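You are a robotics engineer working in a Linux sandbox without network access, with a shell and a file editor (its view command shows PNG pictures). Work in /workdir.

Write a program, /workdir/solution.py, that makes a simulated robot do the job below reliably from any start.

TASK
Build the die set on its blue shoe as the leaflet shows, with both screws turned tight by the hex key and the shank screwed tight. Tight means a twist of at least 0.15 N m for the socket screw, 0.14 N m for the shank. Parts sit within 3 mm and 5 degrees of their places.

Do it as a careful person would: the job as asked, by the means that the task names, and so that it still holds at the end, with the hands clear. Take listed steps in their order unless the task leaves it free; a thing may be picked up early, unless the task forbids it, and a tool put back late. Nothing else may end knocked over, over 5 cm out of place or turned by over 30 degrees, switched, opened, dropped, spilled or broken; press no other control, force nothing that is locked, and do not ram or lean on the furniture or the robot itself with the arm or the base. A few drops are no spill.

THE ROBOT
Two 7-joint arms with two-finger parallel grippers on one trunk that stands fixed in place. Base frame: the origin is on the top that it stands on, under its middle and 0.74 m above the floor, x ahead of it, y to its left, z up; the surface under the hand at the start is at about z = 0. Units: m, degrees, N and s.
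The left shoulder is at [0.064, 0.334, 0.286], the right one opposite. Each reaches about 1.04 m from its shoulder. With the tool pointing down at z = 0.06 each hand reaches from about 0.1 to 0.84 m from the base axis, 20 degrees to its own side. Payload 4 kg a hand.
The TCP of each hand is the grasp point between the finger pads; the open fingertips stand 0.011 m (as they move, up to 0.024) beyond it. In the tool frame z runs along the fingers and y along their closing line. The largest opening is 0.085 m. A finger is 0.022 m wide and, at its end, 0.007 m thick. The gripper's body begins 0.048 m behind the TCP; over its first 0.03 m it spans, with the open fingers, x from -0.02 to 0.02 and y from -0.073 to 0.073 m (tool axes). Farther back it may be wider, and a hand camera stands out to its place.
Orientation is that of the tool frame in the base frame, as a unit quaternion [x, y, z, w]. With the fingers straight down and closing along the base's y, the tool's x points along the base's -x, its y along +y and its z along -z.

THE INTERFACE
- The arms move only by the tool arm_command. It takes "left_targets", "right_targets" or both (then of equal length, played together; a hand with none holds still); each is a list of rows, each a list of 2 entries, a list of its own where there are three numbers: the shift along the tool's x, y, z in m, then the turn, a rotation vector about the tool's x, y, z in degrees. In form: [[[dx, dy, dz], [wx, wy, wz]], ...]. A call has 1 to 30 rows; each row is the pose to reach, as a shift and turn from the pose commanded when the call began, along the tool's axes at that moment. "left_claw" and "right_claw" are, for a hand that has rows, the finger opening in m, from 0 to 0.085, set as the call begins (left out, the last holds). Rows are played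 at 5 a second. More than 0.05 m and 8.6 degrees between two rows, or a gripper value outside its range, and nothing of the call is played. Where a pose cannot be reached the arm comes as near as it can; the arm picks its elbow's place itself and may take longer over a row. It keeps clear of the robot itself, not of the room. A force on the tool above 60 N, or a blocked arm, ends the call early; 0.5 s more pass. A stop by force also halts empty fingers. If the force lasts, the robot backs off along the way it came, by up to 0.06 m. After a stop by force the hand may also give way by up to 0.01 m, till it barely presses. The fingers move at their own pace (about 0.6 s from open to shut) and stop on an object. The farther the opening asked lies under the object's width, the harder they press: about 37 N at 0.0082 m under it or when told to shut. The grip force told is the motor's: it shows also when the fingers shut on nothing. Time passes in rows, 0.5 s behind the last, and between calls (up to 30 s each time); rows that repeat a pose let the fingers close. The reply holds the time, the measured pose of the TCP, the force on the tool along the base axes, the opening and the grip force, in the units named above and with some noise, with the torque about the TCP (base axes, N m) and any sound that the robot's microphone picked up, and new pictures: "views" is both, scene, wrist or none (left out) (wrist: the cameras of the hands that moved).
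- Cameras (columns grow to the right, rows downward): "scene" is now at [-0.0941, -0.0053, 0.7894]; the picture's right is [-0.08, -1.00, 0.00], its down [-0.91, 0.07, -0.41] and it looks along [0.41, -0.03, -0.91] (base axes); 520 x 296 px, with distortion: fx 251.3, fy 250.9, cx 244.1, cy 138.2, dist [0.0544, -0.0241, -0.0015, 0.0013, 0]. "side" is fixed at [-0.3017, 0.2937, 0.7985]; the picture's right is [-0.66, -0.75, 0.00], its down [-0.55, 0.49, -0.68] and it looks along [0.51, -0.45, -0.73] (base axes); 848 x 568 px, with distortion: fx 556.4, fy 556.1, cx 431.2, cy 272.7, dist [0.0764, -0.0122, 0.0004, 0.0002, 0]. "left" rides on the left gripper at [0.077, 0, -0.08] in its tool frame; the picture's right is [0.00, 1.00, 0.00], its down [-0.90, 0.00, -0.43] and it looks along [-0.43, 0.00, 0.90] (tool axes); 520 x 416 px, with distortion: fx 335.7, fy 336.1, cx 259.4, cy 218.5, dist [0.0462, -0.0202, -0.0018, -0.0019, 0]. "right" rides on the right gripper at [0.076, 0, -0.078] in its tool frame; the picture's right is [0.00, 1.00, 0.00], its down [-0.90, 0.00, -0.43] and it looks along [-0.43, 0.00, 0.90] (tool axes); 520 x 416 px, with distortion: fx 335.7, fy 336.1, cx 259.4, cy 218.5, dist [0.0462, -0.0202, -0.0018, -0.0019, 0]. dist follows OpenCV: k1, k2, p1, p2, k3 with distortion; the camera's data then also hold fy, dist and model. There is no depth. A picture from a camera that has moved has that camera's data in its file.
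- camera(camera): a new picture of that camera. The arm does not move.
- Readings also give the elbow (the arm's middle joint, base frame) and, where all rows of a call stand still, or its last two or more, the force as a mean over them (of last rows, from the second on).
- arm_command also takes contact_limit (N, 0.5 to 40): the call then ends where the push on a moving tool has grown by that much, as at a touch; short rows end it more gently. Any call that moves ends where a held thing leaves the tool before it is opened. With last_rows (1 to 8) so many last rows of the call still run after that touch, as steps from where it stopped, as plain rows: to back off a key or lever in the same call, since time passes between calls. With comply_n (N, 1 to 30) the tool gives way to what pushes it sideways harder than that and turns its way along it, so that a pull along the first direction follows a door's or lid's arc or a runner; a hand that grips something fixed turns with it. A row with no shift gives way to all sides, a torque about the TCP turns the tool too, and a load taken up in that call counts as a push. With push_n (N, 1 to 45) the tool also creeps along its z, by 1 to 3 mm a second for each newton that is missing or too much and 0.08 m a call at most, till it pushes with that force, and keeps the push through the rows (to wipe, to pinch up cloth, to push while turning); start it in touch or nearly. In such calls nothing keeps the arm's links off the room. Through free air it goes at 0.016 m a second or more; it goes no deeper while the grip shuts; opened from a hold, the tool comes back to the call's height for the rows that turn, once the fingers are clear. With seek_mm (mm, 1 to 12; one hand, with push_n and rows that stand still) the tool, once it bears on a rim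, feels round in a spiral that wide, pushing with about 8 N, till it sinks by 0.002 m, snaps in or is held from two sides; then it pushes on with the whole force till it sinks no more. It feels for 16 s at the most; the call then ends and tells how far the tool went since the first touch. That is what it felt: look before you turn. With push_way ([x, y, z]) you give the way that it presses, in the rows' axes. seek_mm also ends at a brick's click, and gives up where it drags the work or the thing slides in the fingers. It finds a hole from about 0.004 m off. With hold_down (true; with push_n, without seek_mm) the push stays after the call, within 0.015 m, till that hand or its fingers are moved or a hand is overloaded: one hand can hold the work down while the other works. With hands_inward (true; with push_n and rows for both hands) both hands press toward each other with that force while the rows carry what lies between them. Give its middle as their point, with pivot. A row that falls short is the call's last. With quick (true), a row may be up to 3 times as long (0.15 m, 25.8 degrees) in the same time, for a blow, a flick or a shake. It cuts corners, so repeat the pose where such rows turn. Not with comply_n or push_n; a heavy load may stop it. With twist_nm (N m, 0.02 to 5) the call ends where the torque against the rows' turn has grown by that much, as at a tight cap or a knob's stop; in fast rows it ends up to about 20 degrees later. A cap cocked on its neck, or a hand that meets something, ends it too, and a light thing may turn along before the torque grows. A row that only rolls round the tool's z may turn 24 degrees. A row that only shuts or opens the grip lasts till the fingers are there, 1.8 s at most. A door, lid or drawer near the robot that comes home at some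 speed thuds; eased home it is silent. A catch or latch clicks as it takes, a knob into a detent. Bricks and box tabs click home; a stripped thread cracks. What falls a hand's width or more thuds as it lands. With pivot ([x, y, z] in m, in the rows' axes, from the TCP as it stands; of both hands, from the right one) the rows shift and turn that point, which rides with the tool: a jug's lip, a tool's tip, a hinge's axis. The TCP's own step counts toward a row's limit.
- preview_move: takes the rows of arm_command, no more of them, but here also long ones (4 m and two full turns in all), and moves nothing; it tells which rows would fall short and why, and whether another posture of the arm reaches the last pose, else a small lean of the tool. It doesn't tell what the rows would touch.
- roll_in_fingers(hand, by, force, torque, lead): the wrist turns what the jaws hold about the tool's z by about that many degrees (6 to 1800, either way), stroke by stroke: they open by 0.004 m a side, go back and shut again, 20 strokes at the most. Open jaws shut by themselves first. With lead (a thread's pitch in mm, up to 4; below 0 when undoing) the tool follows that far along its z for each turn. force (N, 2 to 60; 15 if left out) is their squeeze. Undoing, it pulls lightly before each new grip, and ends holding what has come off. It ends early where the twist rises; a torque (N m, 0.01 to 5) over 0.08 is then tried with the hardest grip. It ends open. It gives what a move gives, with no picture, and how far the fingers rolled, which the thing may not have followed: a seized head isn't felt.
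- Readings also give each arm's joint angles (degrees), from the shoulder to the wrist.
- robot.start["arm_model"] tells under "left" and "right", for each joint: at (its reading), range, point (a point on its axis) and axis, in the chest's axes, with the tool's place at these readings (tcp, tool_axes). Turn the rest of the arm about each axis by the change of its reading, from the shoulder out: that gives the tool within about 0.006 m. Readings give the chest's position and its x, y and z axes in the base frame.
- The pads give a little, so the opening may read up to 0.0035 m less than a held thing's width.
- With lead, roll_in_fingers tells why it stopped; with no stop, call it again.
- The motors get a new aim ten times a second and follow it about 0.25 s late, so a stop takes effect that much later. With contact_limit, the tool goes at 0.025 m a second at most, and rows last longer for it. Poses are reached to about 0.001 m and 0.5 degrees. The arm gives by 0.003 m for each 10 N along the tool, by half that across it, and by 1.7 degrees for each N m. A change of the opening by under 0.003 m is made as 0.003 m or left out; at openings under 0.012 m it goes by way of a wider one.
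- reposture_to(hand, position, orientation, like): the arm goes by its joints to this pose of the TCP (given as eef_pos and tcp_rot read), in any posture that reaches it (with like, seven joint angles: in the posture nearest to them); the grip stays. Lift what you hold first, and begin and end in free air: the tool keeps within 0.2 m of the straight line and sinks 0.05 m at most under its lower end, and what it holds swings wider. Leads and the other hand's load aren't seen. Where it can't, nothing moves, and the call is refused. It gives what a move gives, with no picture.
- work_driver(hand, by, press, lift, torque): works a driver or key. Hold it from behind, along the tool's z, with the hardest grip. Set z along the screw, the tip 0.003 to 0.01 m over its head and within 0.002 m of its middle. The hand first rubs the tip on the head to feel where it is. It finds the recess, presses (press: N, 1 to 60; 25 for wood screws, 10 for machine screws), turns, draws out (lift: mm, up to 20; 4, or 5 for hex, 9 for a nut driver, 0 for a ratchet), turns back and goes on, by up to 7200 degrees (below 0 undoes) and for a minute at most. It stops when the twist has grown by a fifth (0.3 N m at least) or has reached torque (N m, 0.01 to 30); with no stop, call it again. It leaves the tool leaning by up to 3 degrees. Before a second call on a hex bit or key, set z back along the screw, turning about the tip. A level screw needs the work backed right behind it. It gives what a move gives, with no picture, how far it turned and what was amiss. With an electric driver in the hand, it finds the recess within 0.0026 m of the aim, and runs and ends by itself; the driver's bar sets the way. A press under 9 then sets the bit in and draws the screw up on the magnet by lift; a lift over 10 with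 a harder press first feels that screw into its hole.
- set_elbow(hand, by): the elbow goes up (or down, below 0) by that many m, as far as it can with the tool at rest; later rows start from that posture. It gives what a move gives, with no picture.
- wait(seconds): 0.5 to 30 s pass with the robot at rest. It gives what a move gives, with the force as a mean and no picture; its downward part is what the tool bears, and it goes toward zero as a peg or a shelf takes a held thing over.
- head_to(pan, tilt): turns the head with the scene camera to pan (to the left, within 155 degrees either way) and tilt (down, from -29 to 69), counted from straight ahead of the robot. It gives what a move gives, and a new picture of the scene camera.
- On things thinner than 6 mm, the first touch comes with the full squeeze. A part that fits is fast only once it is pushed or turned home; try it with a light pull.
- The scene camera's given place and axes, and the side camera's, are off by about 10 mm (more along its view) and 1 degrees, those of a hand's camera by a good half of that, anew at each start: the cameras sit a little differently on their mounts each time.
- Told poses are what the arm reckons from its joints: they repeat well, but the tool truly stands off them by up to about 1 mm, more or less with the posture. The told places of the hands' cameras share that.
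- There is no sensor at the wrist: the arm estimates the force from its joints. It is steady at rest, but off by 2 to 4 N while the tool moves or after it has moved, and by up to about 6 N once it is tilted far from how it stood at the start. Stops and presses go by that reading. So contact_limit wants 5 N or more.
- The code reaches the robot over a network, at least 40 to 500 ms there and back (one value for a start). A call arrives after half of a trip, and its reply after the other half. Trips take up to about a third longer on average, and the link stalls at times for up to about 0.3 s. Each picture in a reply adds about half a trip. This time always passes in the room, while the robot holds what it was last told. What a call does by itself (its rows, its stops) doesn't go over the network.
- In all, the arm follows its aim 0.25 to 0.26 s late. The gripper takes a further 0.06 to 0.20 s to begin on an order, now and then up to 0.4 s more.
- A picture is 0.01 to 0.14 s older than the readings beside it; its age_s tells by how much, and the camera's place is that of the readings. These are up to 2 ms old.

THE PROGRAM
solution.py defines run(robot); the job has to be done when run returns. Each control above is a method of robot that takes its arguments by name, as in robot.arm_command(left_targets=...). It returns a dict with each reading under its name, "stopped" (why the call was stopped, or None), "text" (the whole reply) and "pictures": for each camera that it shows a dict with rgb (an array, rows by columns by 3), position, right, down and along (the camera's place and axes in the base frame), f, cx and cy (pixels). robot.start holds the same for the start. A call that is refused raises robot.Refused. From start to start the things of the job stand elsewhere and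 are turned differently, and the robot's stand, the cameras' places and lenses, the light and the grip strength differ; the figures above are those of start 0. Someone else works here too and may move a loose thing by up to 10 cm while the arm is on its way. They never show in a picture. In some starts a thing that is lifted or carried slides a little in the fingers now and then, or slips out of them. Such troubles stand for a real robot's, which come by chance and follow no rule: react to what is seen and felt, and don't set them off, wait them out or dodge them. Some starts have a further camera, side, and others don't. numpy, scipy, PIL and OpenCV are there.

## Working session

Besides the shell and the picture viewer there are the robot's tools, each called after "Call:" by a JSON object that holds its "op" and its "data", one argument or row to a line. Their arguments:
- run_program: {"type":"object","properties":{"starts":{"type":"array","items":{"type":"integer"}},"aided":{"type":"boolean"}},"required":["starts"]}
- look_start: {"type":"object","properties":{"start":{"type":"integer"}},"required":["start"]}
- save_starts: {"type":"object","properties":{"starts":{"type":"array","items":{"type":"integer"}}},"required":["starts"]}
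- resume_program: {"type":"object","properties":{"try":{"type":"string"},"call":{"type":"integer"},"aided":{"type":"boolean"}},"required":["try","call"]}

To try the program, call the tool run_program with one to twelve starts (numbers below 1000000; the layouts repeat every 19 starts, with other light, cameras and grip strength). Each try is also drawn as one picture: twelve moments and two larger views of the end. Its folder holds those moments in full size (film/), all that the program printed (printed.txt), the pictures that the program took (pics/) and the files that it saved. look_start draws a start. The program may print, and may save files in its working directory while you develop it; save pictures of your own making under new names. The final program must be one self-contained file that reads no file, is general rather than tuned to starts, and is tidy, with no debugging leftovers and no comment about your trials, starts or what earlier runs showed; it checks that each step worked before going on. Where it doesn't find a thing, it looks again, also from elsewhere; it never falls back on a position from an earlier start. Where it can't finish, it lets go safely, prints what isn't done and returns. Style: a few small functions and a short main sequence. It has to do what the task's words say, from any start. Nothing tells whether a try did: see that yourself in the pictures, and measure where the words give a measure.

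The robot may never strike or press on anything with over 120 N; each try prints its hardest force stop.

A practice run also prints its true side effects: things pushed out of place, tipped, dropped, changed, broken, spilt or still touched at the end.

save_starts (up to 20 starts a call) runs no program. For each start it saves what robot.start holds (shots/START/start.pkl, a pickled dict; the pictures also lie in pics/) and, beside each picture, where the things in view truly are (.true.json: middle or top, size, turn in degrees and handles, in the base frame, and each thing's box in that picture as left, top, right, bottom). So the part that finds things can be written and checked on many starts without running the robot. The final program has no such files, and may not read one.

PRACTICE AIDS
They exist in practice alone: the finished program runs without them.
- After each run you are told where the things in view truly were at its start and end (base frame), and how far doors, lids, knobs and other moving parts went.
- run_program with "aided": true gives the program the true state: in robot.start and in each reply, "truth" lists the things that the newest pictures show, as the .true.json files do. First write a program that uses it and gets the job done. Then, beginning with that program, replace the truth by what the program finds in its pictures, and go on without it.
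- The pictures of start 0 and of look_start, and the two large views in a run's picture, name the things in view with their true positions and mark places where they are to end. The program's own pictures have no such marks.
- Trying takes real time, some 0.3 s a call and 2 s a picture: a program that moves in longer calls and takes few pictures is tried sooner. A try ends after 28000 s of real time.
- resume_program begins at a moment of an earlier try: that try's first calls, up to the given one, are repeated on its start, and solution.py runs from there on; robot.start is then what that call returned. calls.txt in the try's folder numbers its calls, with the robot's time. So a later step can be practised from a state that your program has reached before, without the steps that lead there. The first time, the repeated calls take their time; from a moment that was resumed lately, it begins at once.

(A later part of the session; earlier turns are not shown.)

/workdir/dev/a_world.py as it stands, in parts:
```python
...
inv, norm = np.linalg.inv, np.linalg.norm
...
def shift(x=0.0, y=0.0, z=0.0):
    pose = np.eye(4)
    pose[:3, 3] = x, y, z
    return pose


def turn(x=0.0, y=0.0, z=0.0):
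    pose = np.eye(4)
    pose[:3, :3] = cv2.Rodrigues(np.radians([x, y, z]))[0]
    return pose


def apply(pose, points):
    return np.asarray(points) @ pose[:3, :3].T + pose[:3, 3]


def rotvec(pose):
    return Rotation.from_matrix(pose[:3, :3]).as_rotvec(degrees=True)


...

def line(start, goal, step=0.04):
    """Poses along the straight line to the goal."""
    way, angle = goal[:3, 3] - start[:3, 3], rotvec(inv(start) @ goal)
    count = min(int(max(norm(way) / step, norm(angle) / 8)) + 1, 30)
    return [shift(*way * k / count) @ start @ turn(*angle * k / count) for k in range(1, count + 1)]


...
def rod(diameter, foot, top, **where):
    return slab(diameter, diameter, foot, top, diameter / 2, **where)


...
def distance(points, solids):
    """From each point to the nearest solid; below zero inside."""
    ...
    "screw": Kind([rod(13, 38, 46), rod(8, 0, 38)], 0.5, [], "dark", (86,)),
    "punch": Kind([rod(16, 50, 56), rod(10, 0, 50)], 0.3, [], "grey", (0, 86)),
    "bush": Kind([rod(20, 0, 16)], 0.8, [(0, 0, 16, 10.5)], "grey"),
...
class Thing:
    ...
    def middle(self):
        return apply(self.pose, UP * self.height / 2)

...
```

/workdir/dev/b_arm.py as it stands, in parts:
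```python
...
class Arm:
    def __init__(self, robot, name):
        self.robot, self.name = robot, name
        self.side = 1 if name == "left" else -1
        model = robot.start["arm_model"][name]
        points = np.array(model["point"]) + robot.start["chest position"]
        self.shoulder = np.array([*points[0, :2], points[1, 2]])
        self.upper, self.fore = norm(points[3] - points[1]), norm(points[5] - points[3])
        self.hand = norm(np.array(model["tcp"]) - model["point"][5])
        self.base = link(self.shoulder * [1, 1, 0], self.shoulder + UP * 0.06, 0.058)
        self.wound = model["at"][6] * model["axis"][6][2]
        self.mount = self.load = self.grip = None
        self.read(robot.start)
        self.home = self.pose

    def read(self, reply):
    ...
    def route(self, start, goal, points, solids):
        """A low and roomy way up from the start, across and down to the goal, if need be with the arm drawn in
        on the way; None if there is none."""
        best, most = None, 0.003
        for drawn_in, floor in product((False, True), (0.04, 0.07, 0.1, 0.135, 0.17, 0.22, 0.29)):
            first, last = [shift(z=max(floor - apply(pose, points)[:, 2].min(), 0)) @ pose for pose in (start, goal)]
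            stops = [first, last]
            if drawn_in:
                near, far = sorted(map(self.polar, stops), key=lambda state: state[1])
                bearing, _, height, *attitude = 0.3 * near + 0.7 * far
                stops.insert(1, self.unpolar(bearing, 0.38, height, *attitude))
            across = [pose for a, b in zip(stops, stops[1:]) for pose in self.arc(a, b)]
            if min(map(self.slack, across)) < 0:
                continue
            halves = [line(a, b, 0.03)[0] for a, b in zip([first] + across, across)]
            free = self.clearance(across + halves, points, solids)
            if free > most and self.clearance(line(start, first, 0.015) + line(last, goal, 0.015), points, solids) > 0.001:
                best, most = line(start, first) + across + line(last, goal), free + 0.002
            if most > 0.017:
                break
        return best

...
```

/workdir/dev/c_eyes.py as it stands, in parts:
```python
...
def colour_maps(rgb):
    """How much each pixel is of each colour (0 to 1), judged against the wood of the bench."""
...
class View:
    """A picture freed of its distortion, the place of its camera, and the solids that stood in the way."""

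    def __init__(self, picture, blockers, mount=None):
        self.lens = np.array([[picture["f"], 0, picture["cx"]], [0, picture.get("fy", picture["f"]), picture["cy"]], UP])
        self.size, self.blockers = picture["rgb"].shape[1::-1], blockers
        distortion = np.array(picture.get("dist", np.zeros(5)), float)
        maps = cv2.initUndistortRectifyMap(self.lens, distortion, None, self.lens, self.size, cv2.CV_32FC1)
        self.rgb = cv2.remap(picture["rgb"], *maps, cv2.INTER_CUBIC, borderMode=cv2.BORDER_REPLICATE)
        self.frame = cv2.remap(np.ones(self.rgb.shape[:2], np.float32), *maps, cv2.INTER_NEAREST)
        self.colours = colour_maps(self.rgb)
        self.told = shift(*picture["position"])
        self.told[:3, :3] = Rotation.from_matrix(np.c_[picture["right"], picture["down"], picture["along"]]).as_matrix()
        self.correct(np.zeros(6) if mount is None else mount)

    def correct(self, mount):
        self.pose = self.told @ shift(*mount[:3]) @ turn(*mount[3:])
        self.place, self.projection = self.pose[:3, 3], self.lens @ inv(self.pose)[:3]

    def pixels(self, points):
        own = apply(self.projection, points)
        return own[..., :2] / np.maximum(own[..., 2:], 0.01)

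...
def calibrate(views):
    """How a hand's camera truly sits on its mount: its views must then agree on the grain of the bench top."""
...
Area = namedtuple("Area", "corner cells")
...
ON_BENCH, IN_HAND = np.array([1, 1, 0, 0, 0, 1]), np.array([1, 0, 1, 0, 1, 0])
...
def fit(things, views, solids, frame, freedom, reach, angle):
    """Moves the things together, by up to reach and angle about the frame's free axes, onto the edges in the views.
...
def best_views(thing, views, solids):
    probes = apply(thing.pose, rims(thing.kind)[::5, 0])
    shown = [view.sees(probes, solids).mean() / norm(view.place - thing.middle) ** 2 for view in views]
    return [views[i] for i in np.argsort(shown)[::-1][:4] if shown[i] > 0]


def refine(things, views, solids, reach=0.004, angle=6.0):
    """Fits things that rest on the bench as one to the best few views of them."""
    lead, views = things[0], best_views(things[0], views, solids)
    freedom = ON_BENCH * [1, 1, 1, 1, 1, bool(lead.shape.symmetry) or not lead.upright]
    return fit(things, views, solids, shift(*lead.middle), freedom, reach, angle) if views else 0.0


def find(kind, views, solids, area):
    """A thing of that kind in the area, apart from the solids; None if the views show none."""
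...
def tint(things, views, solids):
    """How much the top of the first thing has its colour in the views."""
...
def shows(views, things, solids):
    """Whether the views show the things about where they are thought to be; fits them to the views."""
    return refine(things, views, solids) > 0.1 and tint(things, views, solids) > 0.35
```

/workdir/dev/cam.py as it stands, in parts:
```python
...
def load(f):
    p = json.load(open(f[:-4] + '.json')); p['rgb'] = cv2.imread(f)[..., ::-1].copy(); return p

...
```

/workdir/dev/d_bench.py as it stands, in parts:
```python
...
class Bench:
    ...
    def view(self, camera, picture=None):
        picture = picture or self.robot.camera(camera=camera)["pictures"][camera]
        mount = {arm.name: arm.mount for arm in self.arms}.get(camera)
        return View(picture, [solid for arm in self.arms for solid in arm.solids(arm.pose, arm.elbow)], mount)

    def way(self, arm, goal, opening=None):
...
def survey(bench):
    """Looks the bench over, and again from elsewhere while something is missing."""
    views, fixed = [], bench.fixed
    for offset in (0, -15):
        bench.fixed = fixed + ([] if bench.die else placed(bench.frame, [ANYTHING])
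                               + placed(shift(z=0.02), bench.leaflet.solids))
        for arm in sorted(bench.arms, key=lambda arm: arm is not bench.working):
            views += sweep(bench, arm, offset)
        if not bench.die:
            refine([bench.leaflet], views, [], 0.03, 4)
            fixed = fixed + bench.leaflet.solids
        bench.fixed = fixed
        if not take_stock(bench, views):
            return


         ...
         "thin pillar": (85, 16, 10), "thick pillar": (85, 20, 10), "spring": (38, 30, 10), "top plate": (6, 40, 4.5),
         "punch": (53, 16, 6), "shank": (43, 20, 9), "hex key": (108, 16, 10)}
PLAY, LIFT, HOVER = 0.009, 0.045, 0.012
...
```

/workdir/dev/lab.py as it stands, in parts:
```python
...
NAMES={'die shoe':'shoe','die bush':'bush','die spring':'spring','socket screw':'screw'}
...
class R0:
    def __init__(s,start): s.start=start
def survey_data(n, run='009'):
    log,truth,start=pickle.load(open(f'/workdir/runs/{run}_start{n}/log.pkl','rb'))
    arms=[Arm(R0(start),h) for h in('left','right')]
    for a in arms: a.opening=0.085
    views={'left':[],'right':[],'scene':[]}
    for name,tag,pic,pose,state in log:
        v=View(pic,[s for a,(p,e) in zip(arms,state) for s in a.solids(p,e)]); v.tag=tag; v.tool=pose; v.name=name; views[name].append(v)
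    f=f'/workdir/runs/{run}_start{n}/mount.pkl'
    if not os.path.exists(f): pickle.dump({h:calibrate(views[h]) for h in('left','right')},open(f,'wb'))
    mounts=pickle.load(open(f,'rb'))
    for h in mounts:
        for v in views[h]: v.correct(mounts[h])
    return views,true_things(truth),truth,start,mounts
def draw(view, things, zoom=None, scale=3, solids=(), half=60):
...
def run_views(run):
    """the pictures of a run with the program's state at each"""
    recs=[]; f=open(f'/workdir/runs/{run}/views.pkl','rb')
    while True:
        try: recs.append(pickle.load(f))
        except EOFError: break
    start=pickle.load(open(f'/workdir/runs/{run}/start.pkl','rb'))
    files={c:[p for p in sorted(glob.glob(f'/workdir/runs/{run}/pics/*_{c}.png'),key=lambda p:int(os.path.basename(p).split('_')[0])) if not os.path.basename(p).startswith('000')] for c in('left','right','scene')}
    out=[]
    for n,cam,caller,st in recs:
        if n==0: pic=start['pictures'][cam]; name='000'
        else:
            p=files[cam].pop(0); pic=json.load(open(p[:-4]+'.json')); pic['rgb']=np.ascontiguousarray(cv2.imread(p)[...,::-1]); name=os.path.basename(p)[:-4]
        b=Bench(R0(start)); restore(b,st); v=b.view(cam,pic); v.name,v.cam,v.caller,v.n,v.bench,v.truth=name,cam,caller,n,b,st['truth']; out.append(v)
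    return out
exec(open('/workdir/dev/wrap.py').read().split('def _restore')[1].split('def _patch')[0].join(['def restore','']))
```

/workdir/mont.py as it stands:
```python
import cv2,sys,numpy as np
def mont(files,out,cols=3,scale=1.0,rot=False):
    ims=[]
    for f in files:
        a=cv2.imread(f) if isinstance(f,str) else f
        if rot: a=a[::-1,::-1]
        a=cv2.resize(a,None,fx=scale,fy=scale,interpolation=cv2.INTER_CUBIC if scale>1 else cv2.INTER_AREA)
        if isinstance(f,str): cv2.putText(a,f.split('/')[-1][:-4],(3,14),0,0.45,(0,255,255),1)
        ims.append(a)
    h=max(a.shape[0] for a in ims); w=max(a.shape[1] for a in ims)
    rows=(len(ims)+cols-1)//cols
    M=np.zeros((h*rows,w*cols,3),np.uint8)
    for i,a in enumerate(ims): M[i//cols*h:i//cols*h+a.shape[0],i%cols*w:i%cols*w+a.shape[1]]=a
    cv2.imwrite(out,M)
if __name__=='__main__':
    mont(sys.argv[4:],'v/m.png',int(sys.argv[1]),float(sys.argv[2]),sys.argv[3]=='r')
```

```bash
cd /workdir && cat > t32.py <<'EOF'
exec(open('/workdir/dev/lab.py').read())
np.set_printoptions(precision=1)
for run in sys.argv[1:]:
    V=run_views(run); b=V[-1].bench; mounts={}
    for cam in('left','right'):
        W=[v for v in V if v.cam==cam]; a0=W[0].bench.arms[cam=='right']; nominal=inv(a0.pose)@W[0].told
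        print(cam,'drift',np.array([(v.told[:3,3]-(v.bench.arms[cam=='right'].pose@nominal)[:3,3])*1000 for v in W[:12]]).std(0),'rot',np.array([rotvec(inv(v.told)@v.bench.arms[cam=='right'].pose@nominal) for v in W]).std(0)*10)
        for v in W: v.told=v.bench.arms[cam=='right'].pose@nominal
        m=calibrate(W[:12])
        for v in W: v.correct(m)
    for v in V:
        if v.caller!='line_up': continue
        a=v.bench.arms[v.cam=='right']; t=Thing(a.load.kind,a.load.pose)
        if t.kind=='hex key': continue
        c=[u for u in v.truth if NAMES.get(u['name'],u['name'])==t.kind]; tr=min(c,key=lambda u:norm(t.middle-u['centre']))
        m0=t.middle
        e=fit([t],[v],[],shift(*t.middle),ON_BENCH*[1,1,1,1,1,0],0.004,3)
        die=[Thing(u.kind,u.pose) for u in v.bench.die]; e2=refine(die,[v],t.solids); ts=[u for u in v.truth if u['name']=='die shoe']
        print(v.name,t.kind.ljust(14),f'edge {e:.2f} belief',(m0-tr['centre'])*1000,'seen',(t.middle-tr['centre'])[:2]*1000,'shoe',ts and (die[0].middle-ts[0]['centre'])[:2]*1000,'tool move',a.pose[:3,:3].T@(t.middle-m0)*1000)
EOF
python3 t32.py 014_start13 014_start11 014_start3
```

```text
left drift [0.2 0.2 0.2] rot [0.4 0.8 0.5]
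right drift [0.8 0.9 0.2] rot [0.8 0.5 0.5]
119_right die block      edge 0.44 belief [ 0.5 -0.6  0.1] seen [0.7 0.1] shoe [ 0.3 -0.2] tool move [ 0.7  0.2 -0. ]
137_right bush           edge 0.42 belief [0.7 0.4 0.5] seen [ 0.2 -0.1] shoe [ 0.4 -0.1] tool move [-0.8  0.  -0. ]
167_right stripper plate edge 0.45 belief [-0.  -0.7  0.1] seen [ 0.2 -0.3] shoe [ 0.8 -0.1] tool move [0.5 0.2 0. ]
189_left screw          edge 0.30 belief [-1.   0.2  1.1] seen [-1.3 -0.6] shoe [-0.3  0.5] tool move [-0.4  0.5 -0.6]
232_left screw          edge 0.25 belief [-0.4 -1.   0.8] seen [1.5 1.1] shoe [-1.  -0.9] tool move [-1.6 -0.1 -2.4]
left drift [0.4 0.3 0.2] rot [0.7 0.8 0.4]
right drift [0.8 0.7 0.2] rot [0.9 0.7 0.6]
123_right die block      edge 0.42 belief [ 0.4 -1.8  0.1] seen [ 0.4 -0.6] shoe [-0.  -0.5] tool move [ 1.2 -0.1 -0. ]
142_right bush           edge 0.33 belief [-0.4 -0.2 -0.4] seen [-0.1  0.2] shoe [-0.1  0. ] tool move [0.5 0.  0. ]
172_right stripper plate edge 0.44 belief [ 0.3 -0.7  0. ] seen [ 0.3 -1. ] shoe [-0.3 -0.5] tool move [-0.3 -0.  -0. ]
216_left screw          edge 0.31 belief [ 0.4 -0.3  0.8] seen [ 0.7 -0.4] shoe [-0.1  0. ] tool move [-0.  -0.3 -0. ]
236_left screw          edge 0.26 belief [0.3 0.1 0.1] seen [-0.2 -0.2] shoe [-0.2 -0.5] tool move [-0.3 -0.1 -0.5]
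left drift [0.2 0.1 0.2] rot [0.5 0.5 0.6]
right drift [0.6 0.6 0.2] rot [0.5 0.5 0.4]
123_left die block      edge 0.31 belief [-0.8 -0.1 -0.1] seen [-1.  -0.3] shoe [-0.5 -0.3] tool move [-0.2  0.2 -0. ]
141_left bush           edge 0.32 belief [ 0.  -0.5 -0.3] seen [-0.5 -0.1] shoe [-0.6  0. ] tool move [-0.6  0.4 -0. ]
175_right stripper plate edge 0.38 belief [ 0.2  0.7 -0.6] seen [-0.1 -0.4] shoe [0.4 0. ] tool move [-1.1 -0.2  0. ]
195_right screw          edge 0.25 belief [-0.5 -0.3  0.9] seen [-0.   0.2] shoe [ 0.4 -0.4] tool move [0.  0.7 0. ]
237_left screw          edge 0.22 belief [ 0.1 -0.   0.8] seen [2.  2.8] shoe [-0.3  0.7] tool move [-1.9  0.3 -2.8]
336_right thin pillar    edge 0.28 belief [ 0.3  0.6 -0.6] seen [-0.6 -0.2] shoe [-0.  0.] tool move [-1.2 -0.1  0. ]
355_right thick pillar   edge 0.24 belief [0.4 0.9 0.3] seen [-0.6  0.4] shoe [0.3 0.2] tool move [-1.1 -0.3 -0. ]
372_right spring         edge 0.30 belief [ 0.5  0.2 -0.6] seen [-0.  -0.4] shoe [ 0. -0.] tool move [-0.7 -0.2  0. ]
389_right spring         edge 0.29 belief [0.8 0.8 0.5] seen [-0.   0.1] shoe [0.3 0.1] tool move [-1.1 -0.2  0. ]
407_right top plate      edge 0.32 belief [ 0.6  0.9 -0.1] seen [0.6 0.3] shoe [0.8 0.5] tool move [-0.6 -0.1 -0. ]
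```

```bash
cd /workdir && python3 - <<'EOF'
exec(open('/workdir/dev/lab.py').read())
V=run_views('014_start2'); L=[]
for v in V[-7:]:
    print(v.name,v.caller,[(t['name'],t['centre'],t.get('size')) for t in v.truth if t['name'] in('punch','top plate','shank')])
    die=v.bench.die; c=apply(die[0].pose,[0,0,0.085]); px=v.pixels(c)
    if 20<px[0]<500 and 20<px[1]<400: L+=[draw(v,[],c,3,half=65),draw(v,die,c,3,half=65)]
mont(L,'v/a.png',4)
EOF
ls shots/2/ shots/2/pics; python3 -c "
import json; d=json.load(open('/workdir/shots/2/pics/000_scene.true.json')); print(type(d)); print(json.dumps(d)[:1500])"
```

```text
524_right line_up [('top plate', [0.325, -0.001, 0.125], [0.146, 0.04, 0.02]), ('punch', [0.212, -0.054, 0.028], [0.016, 0.016, 0.056]), ('shank', [0.443, -0.092, 0.016], [0.035, 0.035, 0.052])]
533_right take [('top plate', [0.325, 0.001, 0.08], [0.146, 0.04, 0.02]), ('punch', [0.212, -0.054, 0.028], [0.016, 0.016, 0.056]), ('shank', [0.443, -0.092, 0.016], [0.035, 0.035, 0.052])]
540_right line_up [('top plate', [0.325, 0.001, 0.08], [0.146, 0.04, 0.02]), ('punch', [0.325, 0.0, 0.13], [0.016, 0.016, 0.056]), ('shank', [0.443, -0.092, 0.016], [0.035, 0.035, 0.052])]
549_right take [('top plate', [0.325, 0.001, 0.08], [0.146, 0.04, 0.02]), ('punch', [0.325, 0.001, 0.072], [0.016, 0.016, 0.056]), ('shank', [0.443, -0.092, 0.016], [0.035, 0.035, 0.052])]
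558_right set_down [('top plate', [0.325, 0.001, 0.08], [0.146, 0.04, 0.02]), ('punch', [0.325, 0.001, 0.072], [0.016, 0.016, 0.056]), ('shank', [0.452, 0.174, 0.072], [0.035, 0.035, 0.052])]
570_left take [('top plate', [0.325, 0.001, 0.08], [0.146, 0.04, 0.02]), ('punch', [0.325, 0.001, 0.072], [0.016, 0.016, 0.056]), ('shank', [0.451, 0.173, 0.026], [0.035, 0.035, 0.052])]
577_left line_up [('top plate', [0.325, 0.001, 0.08], [0.146, 0.04, 0.02]), ('punch', [0.325, 0.001, 0.072], [0.016, 0.016, 0.056]), ('shank', [0.324, 0.0, 0.135], [0.035, 0.035, 0.052])]
shots/2/:
pics
seen.pkl
start.pkl

shots/2/pics:
000_left.json
000_left.png
000_left.true.json
000_right.json
000_right.png
000_right.true.json
000_scene.json
000_scene.png
000_scene.true.json
000_side.json
000_side.png
000_side.true.json
<class 'dict'>
{"time_s": 0.0, "things": [{"name": "thin pillar", "centre": [0.295, -0.159, 0.056], "size": [0.016, 0.016, 0.1], "yaw": -90.0, "tilt": 0, "foot_top_z": [0.006, 0.106], "box": [343, 170, 359, 183]}, {"name": "thick pillar", "centre": [0.295, -0.199, 0.056], "size": [0.02, 0.02, 0.1], "yaw": -90.0, "tilt": 0, "foot_top_z": [0.006, 0.106], "box": [355, 175, 373, 189]}, {"name": "die block", "centre": [0.453, 0.023, 0.008], "size": [0.06, 0.048, 0.016], "yaw": -36.0, "tilt": 0, "foot_top_z": [0.0, 0.016], "box": [302, 118, 322, 134]}, {"name": "die bush", "centre": [0.2, -0.097, 0.008], "size": [0.02, 0.02, 0.016], "yaw": 77.0, "tilt": 0, "foot_top_z": [0.0, 0.016], "box": [315, 192, 322, 199]}, {"name": "stripper plate", "centre": [0.121, -0.027, 0.006], "size": [0.06, 0.048, 0.012], "yaw": -52.0, "tilt": 0, "foot_top_z": [0.0, 0.012], "box": [279, 197, 300, 214]}, {"name": "die spring", "centre": [0.289, 0.14, 0.025], "size": [0.031, 0.029, 0.05], "yaw": -159.0, "tilt":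 0, "foot_top_z": [0.0, 0.05], "box": [264, 136, 273, 149]}, {"name": "die spring", "centre": [0.45, 0.113, 0.025], "size": [0.031, 0.029, 0.05], "yaw": 84.0, "tilt": 0, "foot_top_z": [0.0, 0.05], "box": [288, 108, 298, 122]}, {"name": "top plate", "centre": [0.24, 0.284, 0.01], "size": [0.146, 0.04, 0.02], "yaw": -83.0, "tilt": 0, "foot_top_z": [0.0, 0.02], "box": [211, 128, 248, 149]}, {"name": "punch", "centre": [0.212, -0.054, 0.028], "size": [0.016, 0.016, 0.056], "yaw": 124.0, "tilt": 0, "foot_top_z": [0.0
```

View /workdir/v/a.png

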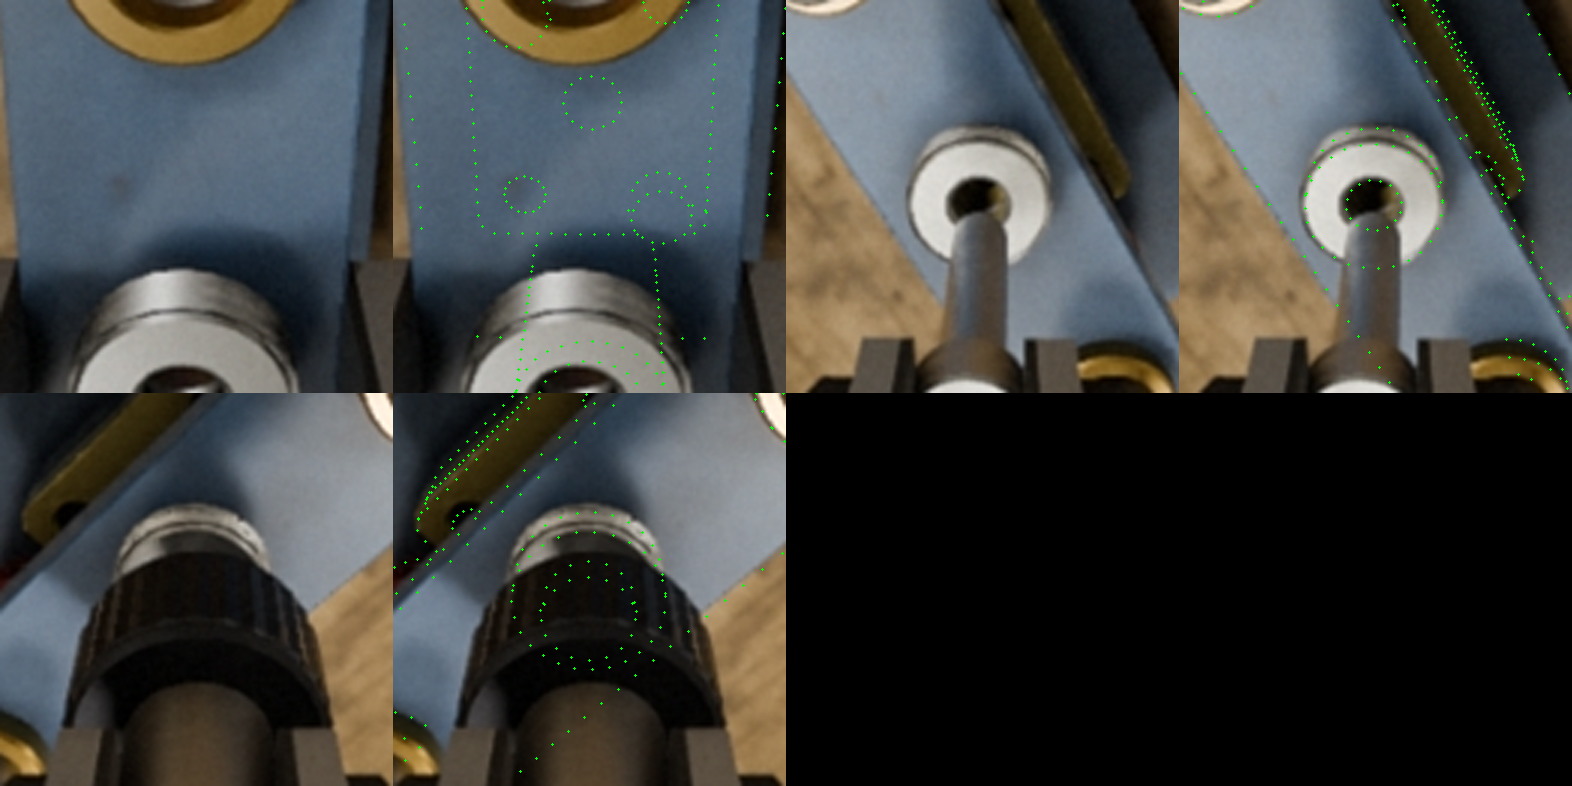

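```bash
cd /workdir && python3 - <<'EOF'
exec(open('/workdir/dev/lab.py').read())
V=run_views('014_start2'); L=[]
for v in V[-4:-1]:
    die=v.bench.die; c=apply(die[0].pose,[0,0,0.085]); px=v.pixels(c); print(v.name,px)
    if 0<px[0]<520 and 0<px[1]<416: L+=[draw(v,[],c,5,half=38),draw(v,die,c,5,half=38)]
views,T,truth,start,m=survey_data(23)
p=[t for t in T if t.kind=='punch'][0]; A=views['left']+views['right']
p=find('punch',A,[],Area(shift(*p.middle[:2]-0.06),(60,60)))
for v in best_views(p,A,[])[:2]: L+=[draw(v,[],p.middle,5,half=38),draw(v,[p],p.middle,5,half=38)]
mont(L,'v/a.png',4)
EOF
```

```text
549_right [198.317 408.994]
558_right [1720.172 1170.482]
570_left [692.558 434.205]
```

View /workdir/v/a.png

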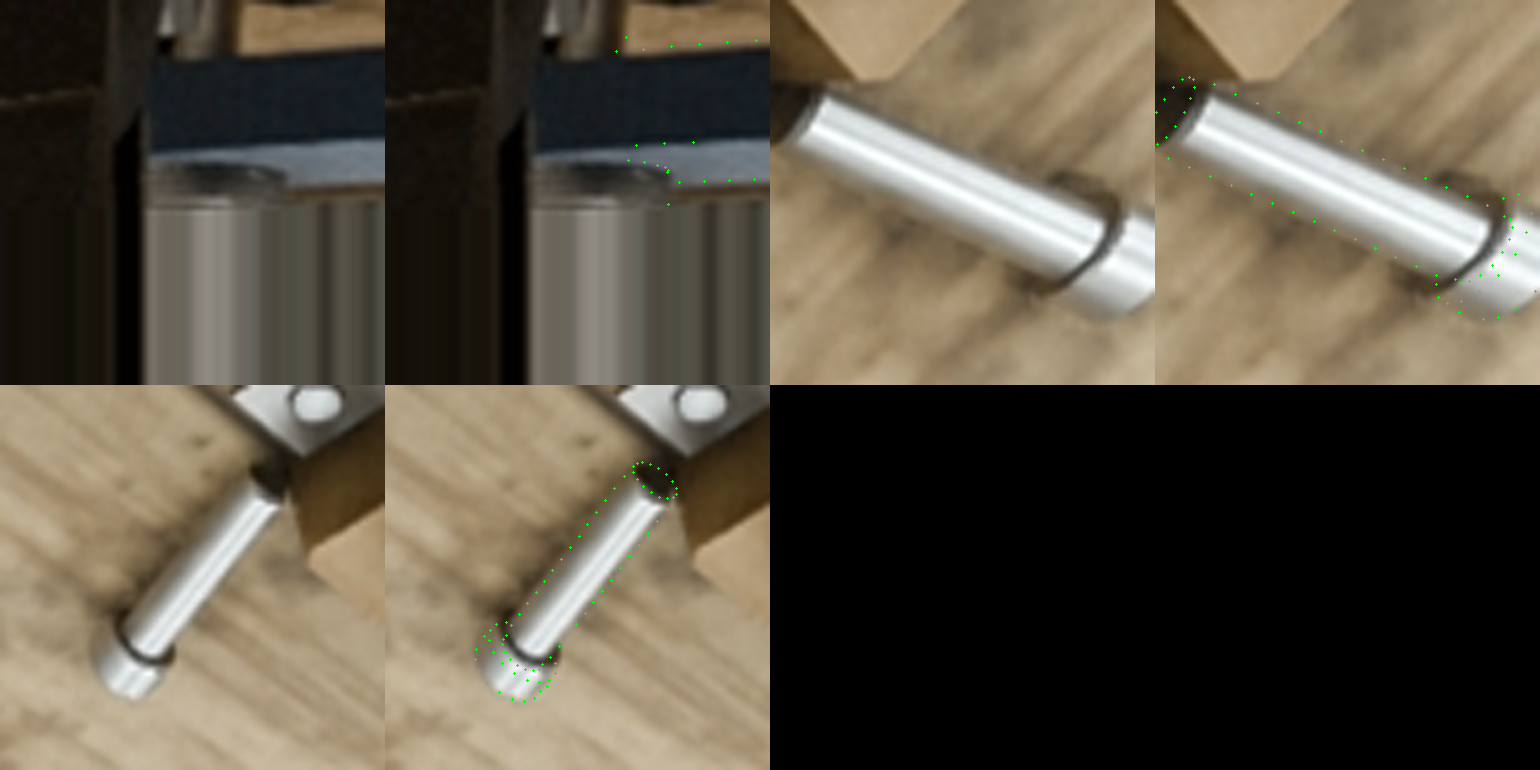

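```bash
cd /workdir && python3 - <<'EOF'
import re
def sub(path, old, new):
    s=open(path).read(); assert s.count(old)==1,(path,old,s.count(old)); open(path,'w').write(s.replace(old,new))
A,B,C,D='dev/a_world.py','dev/b_arm.py','dev/c_eyes.py','dev/d_bench.py'
sub(A,'rod(16, 50, 56), rod(10, 0, 50)','rod(16, 46, 56), rod(10, 0, 46)')
sub(A,'''def line(start, goal''','''def camera_pose(picture):
    pose = shift(*picture["position"])
    pose[:3, :3] = Rotation.from_matrix(np.c_[picture["right"], picture["down"], picture["along"]]).as_matrix()
    return pose


def line(start, goal''')
sub(B,'''        self.home = self.pose
''','''        self.home, self.camera = self.pose, inv(self.pose) @ camera_pose(robot.start["pictures"][name])
''')
sub(B,'(0.04, 0.07, 0.1, 0.135, 0.17, 0.22, 0.29)','(0.07, 0.1, 0.135, 0.17, 0.22, 0.29)')
sub(C,'def __init__(self, picture, blockers, mount=None):','def __init__(self, picture, blockers, told, mount=None):')
sub(C,'''        self.colours = colour_maps(self.rgb)
        self.told = shift(*picture["position"])
        self.told[:3, :3] = Rotation.from_matrix(np.c_[picture["right"], picture["down"], picture["along"]]).as_matrix()
''','''        self.colours, self.told = colour_maps(self.rgb), told
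''')
sub(D,'''        mount = {arm.name: arm.mount for arm in self.arms}.get(camera)
        return View(picture, [solid for arm in self.arms for solid in arm.solids(arm.pose, arm.elbow)], mount)
''','''        blockers = [solid for arm in self.arms for solid in arm.solids(arm.pose, arm.elbow)]
        for arm in self.arms:
            if arm.name == camera:
                return View(picture, blockers, arm.pose @ arm.camera, arm.mount)
        return View(picture, blockers, camera_pose(picture))
''')
sub(D,'"punch": (53, 16, 6), "shank": (43, 20, 9), "hex key": (108, 16, 10)}','"punch": (51, 16, 8), "shank": (43, 20, 14), "hex key": (108, 16, 32)}')
sub(D,'fixed = fixed + bench.leaflet.solids','fixed = fixed + [solid._replace(half=solid.half + [0.04, 0, 0]) for solid in bench.leaflet.solids]')
sub('dev/lab.py',"v=View(pic,[s for a,(p,e) in zip(arms,state) for s in a.solids(p,e)])","v=View(pic,[s for a,(p,e) in zip(arms,state) for s in a.solids(p,e)],camera_pose(pic))")
sub('dev/lab.py',"v.name,v.cam,v.caller,v.n,v.bench,v.truth=name,cam,caller,n,b,st['truth']; out.append(v)\n","""v.name,v.cam,v.caller,v.n,v.bench,v.truth=name,cam,caller,n,b,st['truth']; out.append(v)
    for cam in('left','right'):
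        W=[v for v in out if v.cam==cam]
        if not W: continue
        m=W[-1].bench.arms[cam=='right'].mount
        if run<'017' and W[0].caller!='take':
            f=f'/workdir/runs/{run}/mount_{cam}.pkl'
            if not os.path.exists(f): pickle.dump(calibrate(W[:12]),open(f,'wb'))
            m=pickle.load(open(f,'rb'))
        for v in W: v.correct(m)
""")
EOF
cat > t33.py <<'EOF'
"""scores of shows() for things that are there, and for things that are not"""
exec(open('/workdir/dev/lab.py').read())
np.set_printoptions(precision=2)
rng=np.random.default_rng(0); POS={};NEG={}
for run in sys.argv[1:]:
    V=run_views(run)
    for v in V:
        if v.caller!='take': continue
        b=v.bench; a=b.arms[v.cam=='right']
        t=min(b.loose,key=lambda t:norm((t.middle-apply(a.pose,[0,0,0.015]))[:2]))
        solids=b.solids(t)
        u=Thing(t.kind,t.pose); e=refine([u],[v],solids); POS.setdefault(t.kind,[]).append((e,tint([u],[v],solids)))
        for k in range(8):
            ang=rng.uniform(0,360); r=rng.uniform(0.015,0.07)
            u=Thing(t.kind,shift(*apply(turn(z=ang),[r,0,0]))@t.pose)
            if distance(u.middle,solids)<0.02: continue
            e=refine([u],[v],solids); NEG.setdefault(t.kind,[]).append((e,tint([u],[v],solids),r))
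for k in POS:
    p=np.array(POS[k]); n=np.array(NEG[k]); n=n[np.argsort(-n[:,0])]
    print(k.ljust(14),'pos edge',np.sort(p[:,0])[:4],'tint',np.sort(p[:,1])[:3],'| neg',len(n),n[:4].round(2).tolist())
EOF
time python3 t33.py 014_start13 014_start11 014_start3 014_start2
```

```text
die block      pos edge [0.36 0.4  0.43 0.47] tint [0.71 0.73 0.79] | neg 31 [[0.17, 0.51, 0.02], [0.16, 0.6, 0.02], [0.16, 0.59, 0.02], [0.14, 0.6, 0.02]]
bush           pos edge [0.24 0.31 0.34 0.38] tint [0.5  0.67 0.72] | neg 26 [[0.08, 0.01, 0.04], [0.05, 0.04, 0.02], [0.05, 0.0, 0.06], [0.05, 0.0, 0.02]]
stripper plate pos edge [0.36 0.39 0.42 0.44] tint [0.25 0.34 0.83] | neg 32 [[0.13, 0.69, 0.02], [0.11, 0.4, 0.02], [0.1, 0.17, 0.02], [0.09, 0.03, 0.05]]
screw          pos edge [0.27 0.32 0.33 0.34] tint [0.04 0.12 0.21] | neg 84 [[0.11, 0.0, 0.06], [0.11, 0.0, 0.03], [0.11, 0.0, 0.02], [0.1, 0.0, 0.02]]
hex key        pos edge [0.3  0.31 0.32 0.33] tint [0.94 0.94 0.94] | neg 32 [[0.22, 0.0, 0.05], [0.21, 0.0, 0.03], [0.19, 0.01, 0.02], [0.19, 0.0, 0.02]]
thin pillar    pos edge [0.25 0.29] tint [0.54 0.57] | neg 10 [[0.15, 0.15, 0.03], [0.14, 0.0, 0.02], [0.11, 0.0, 0.04], [0.09, 0.0, 0.05]]
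thick pillar   pos edge [0.24 0.24] tint [0.6  0.62] | neg 16 [[0.15, 0.01, 0.03], [0.09, 0.0, 0.03], [0.09, 0.0, 0.03], [0.07, 0.01, 0.05]]
spring         pos edge [0.35 0.35 0.36 0.37] tint [0.99 0.99 0.99] | neg 37 [[0.11, 0.03, 0.02], [0.1, 0.0, 0.03], [0.08, 0.19, 0.02], [0.07, 0.15, 0.03]]
top plate      pos edge [0.33 0.34] tint [0.61 0.65] | neg 16 [[0.16, 0.6, 0.06], [0.08, 0.03, 0.05], [0.08, 0.03, 0.06], [0.07, 0.46, 0.02]]
punch          pos edge [0.23] tint [0.44] | neg 8 [[0.07, 0.0, 0.02], [0.05, 0.0, 0.06], [0.03, 0.0, 0.03], [0.03, 0.0, 0.03]]
shank          pos edge [0.32 0.33] tint [0.73 0.94] | neg 16 [[0.13, 0.34, 0.02], [0.11, 0.5, 0.04], [0.1, 0.04, 0.04], [0.1, 0.56, 0.04]]
real	0m42.832s
user	0m56.479s
sys	0m1.745s
```

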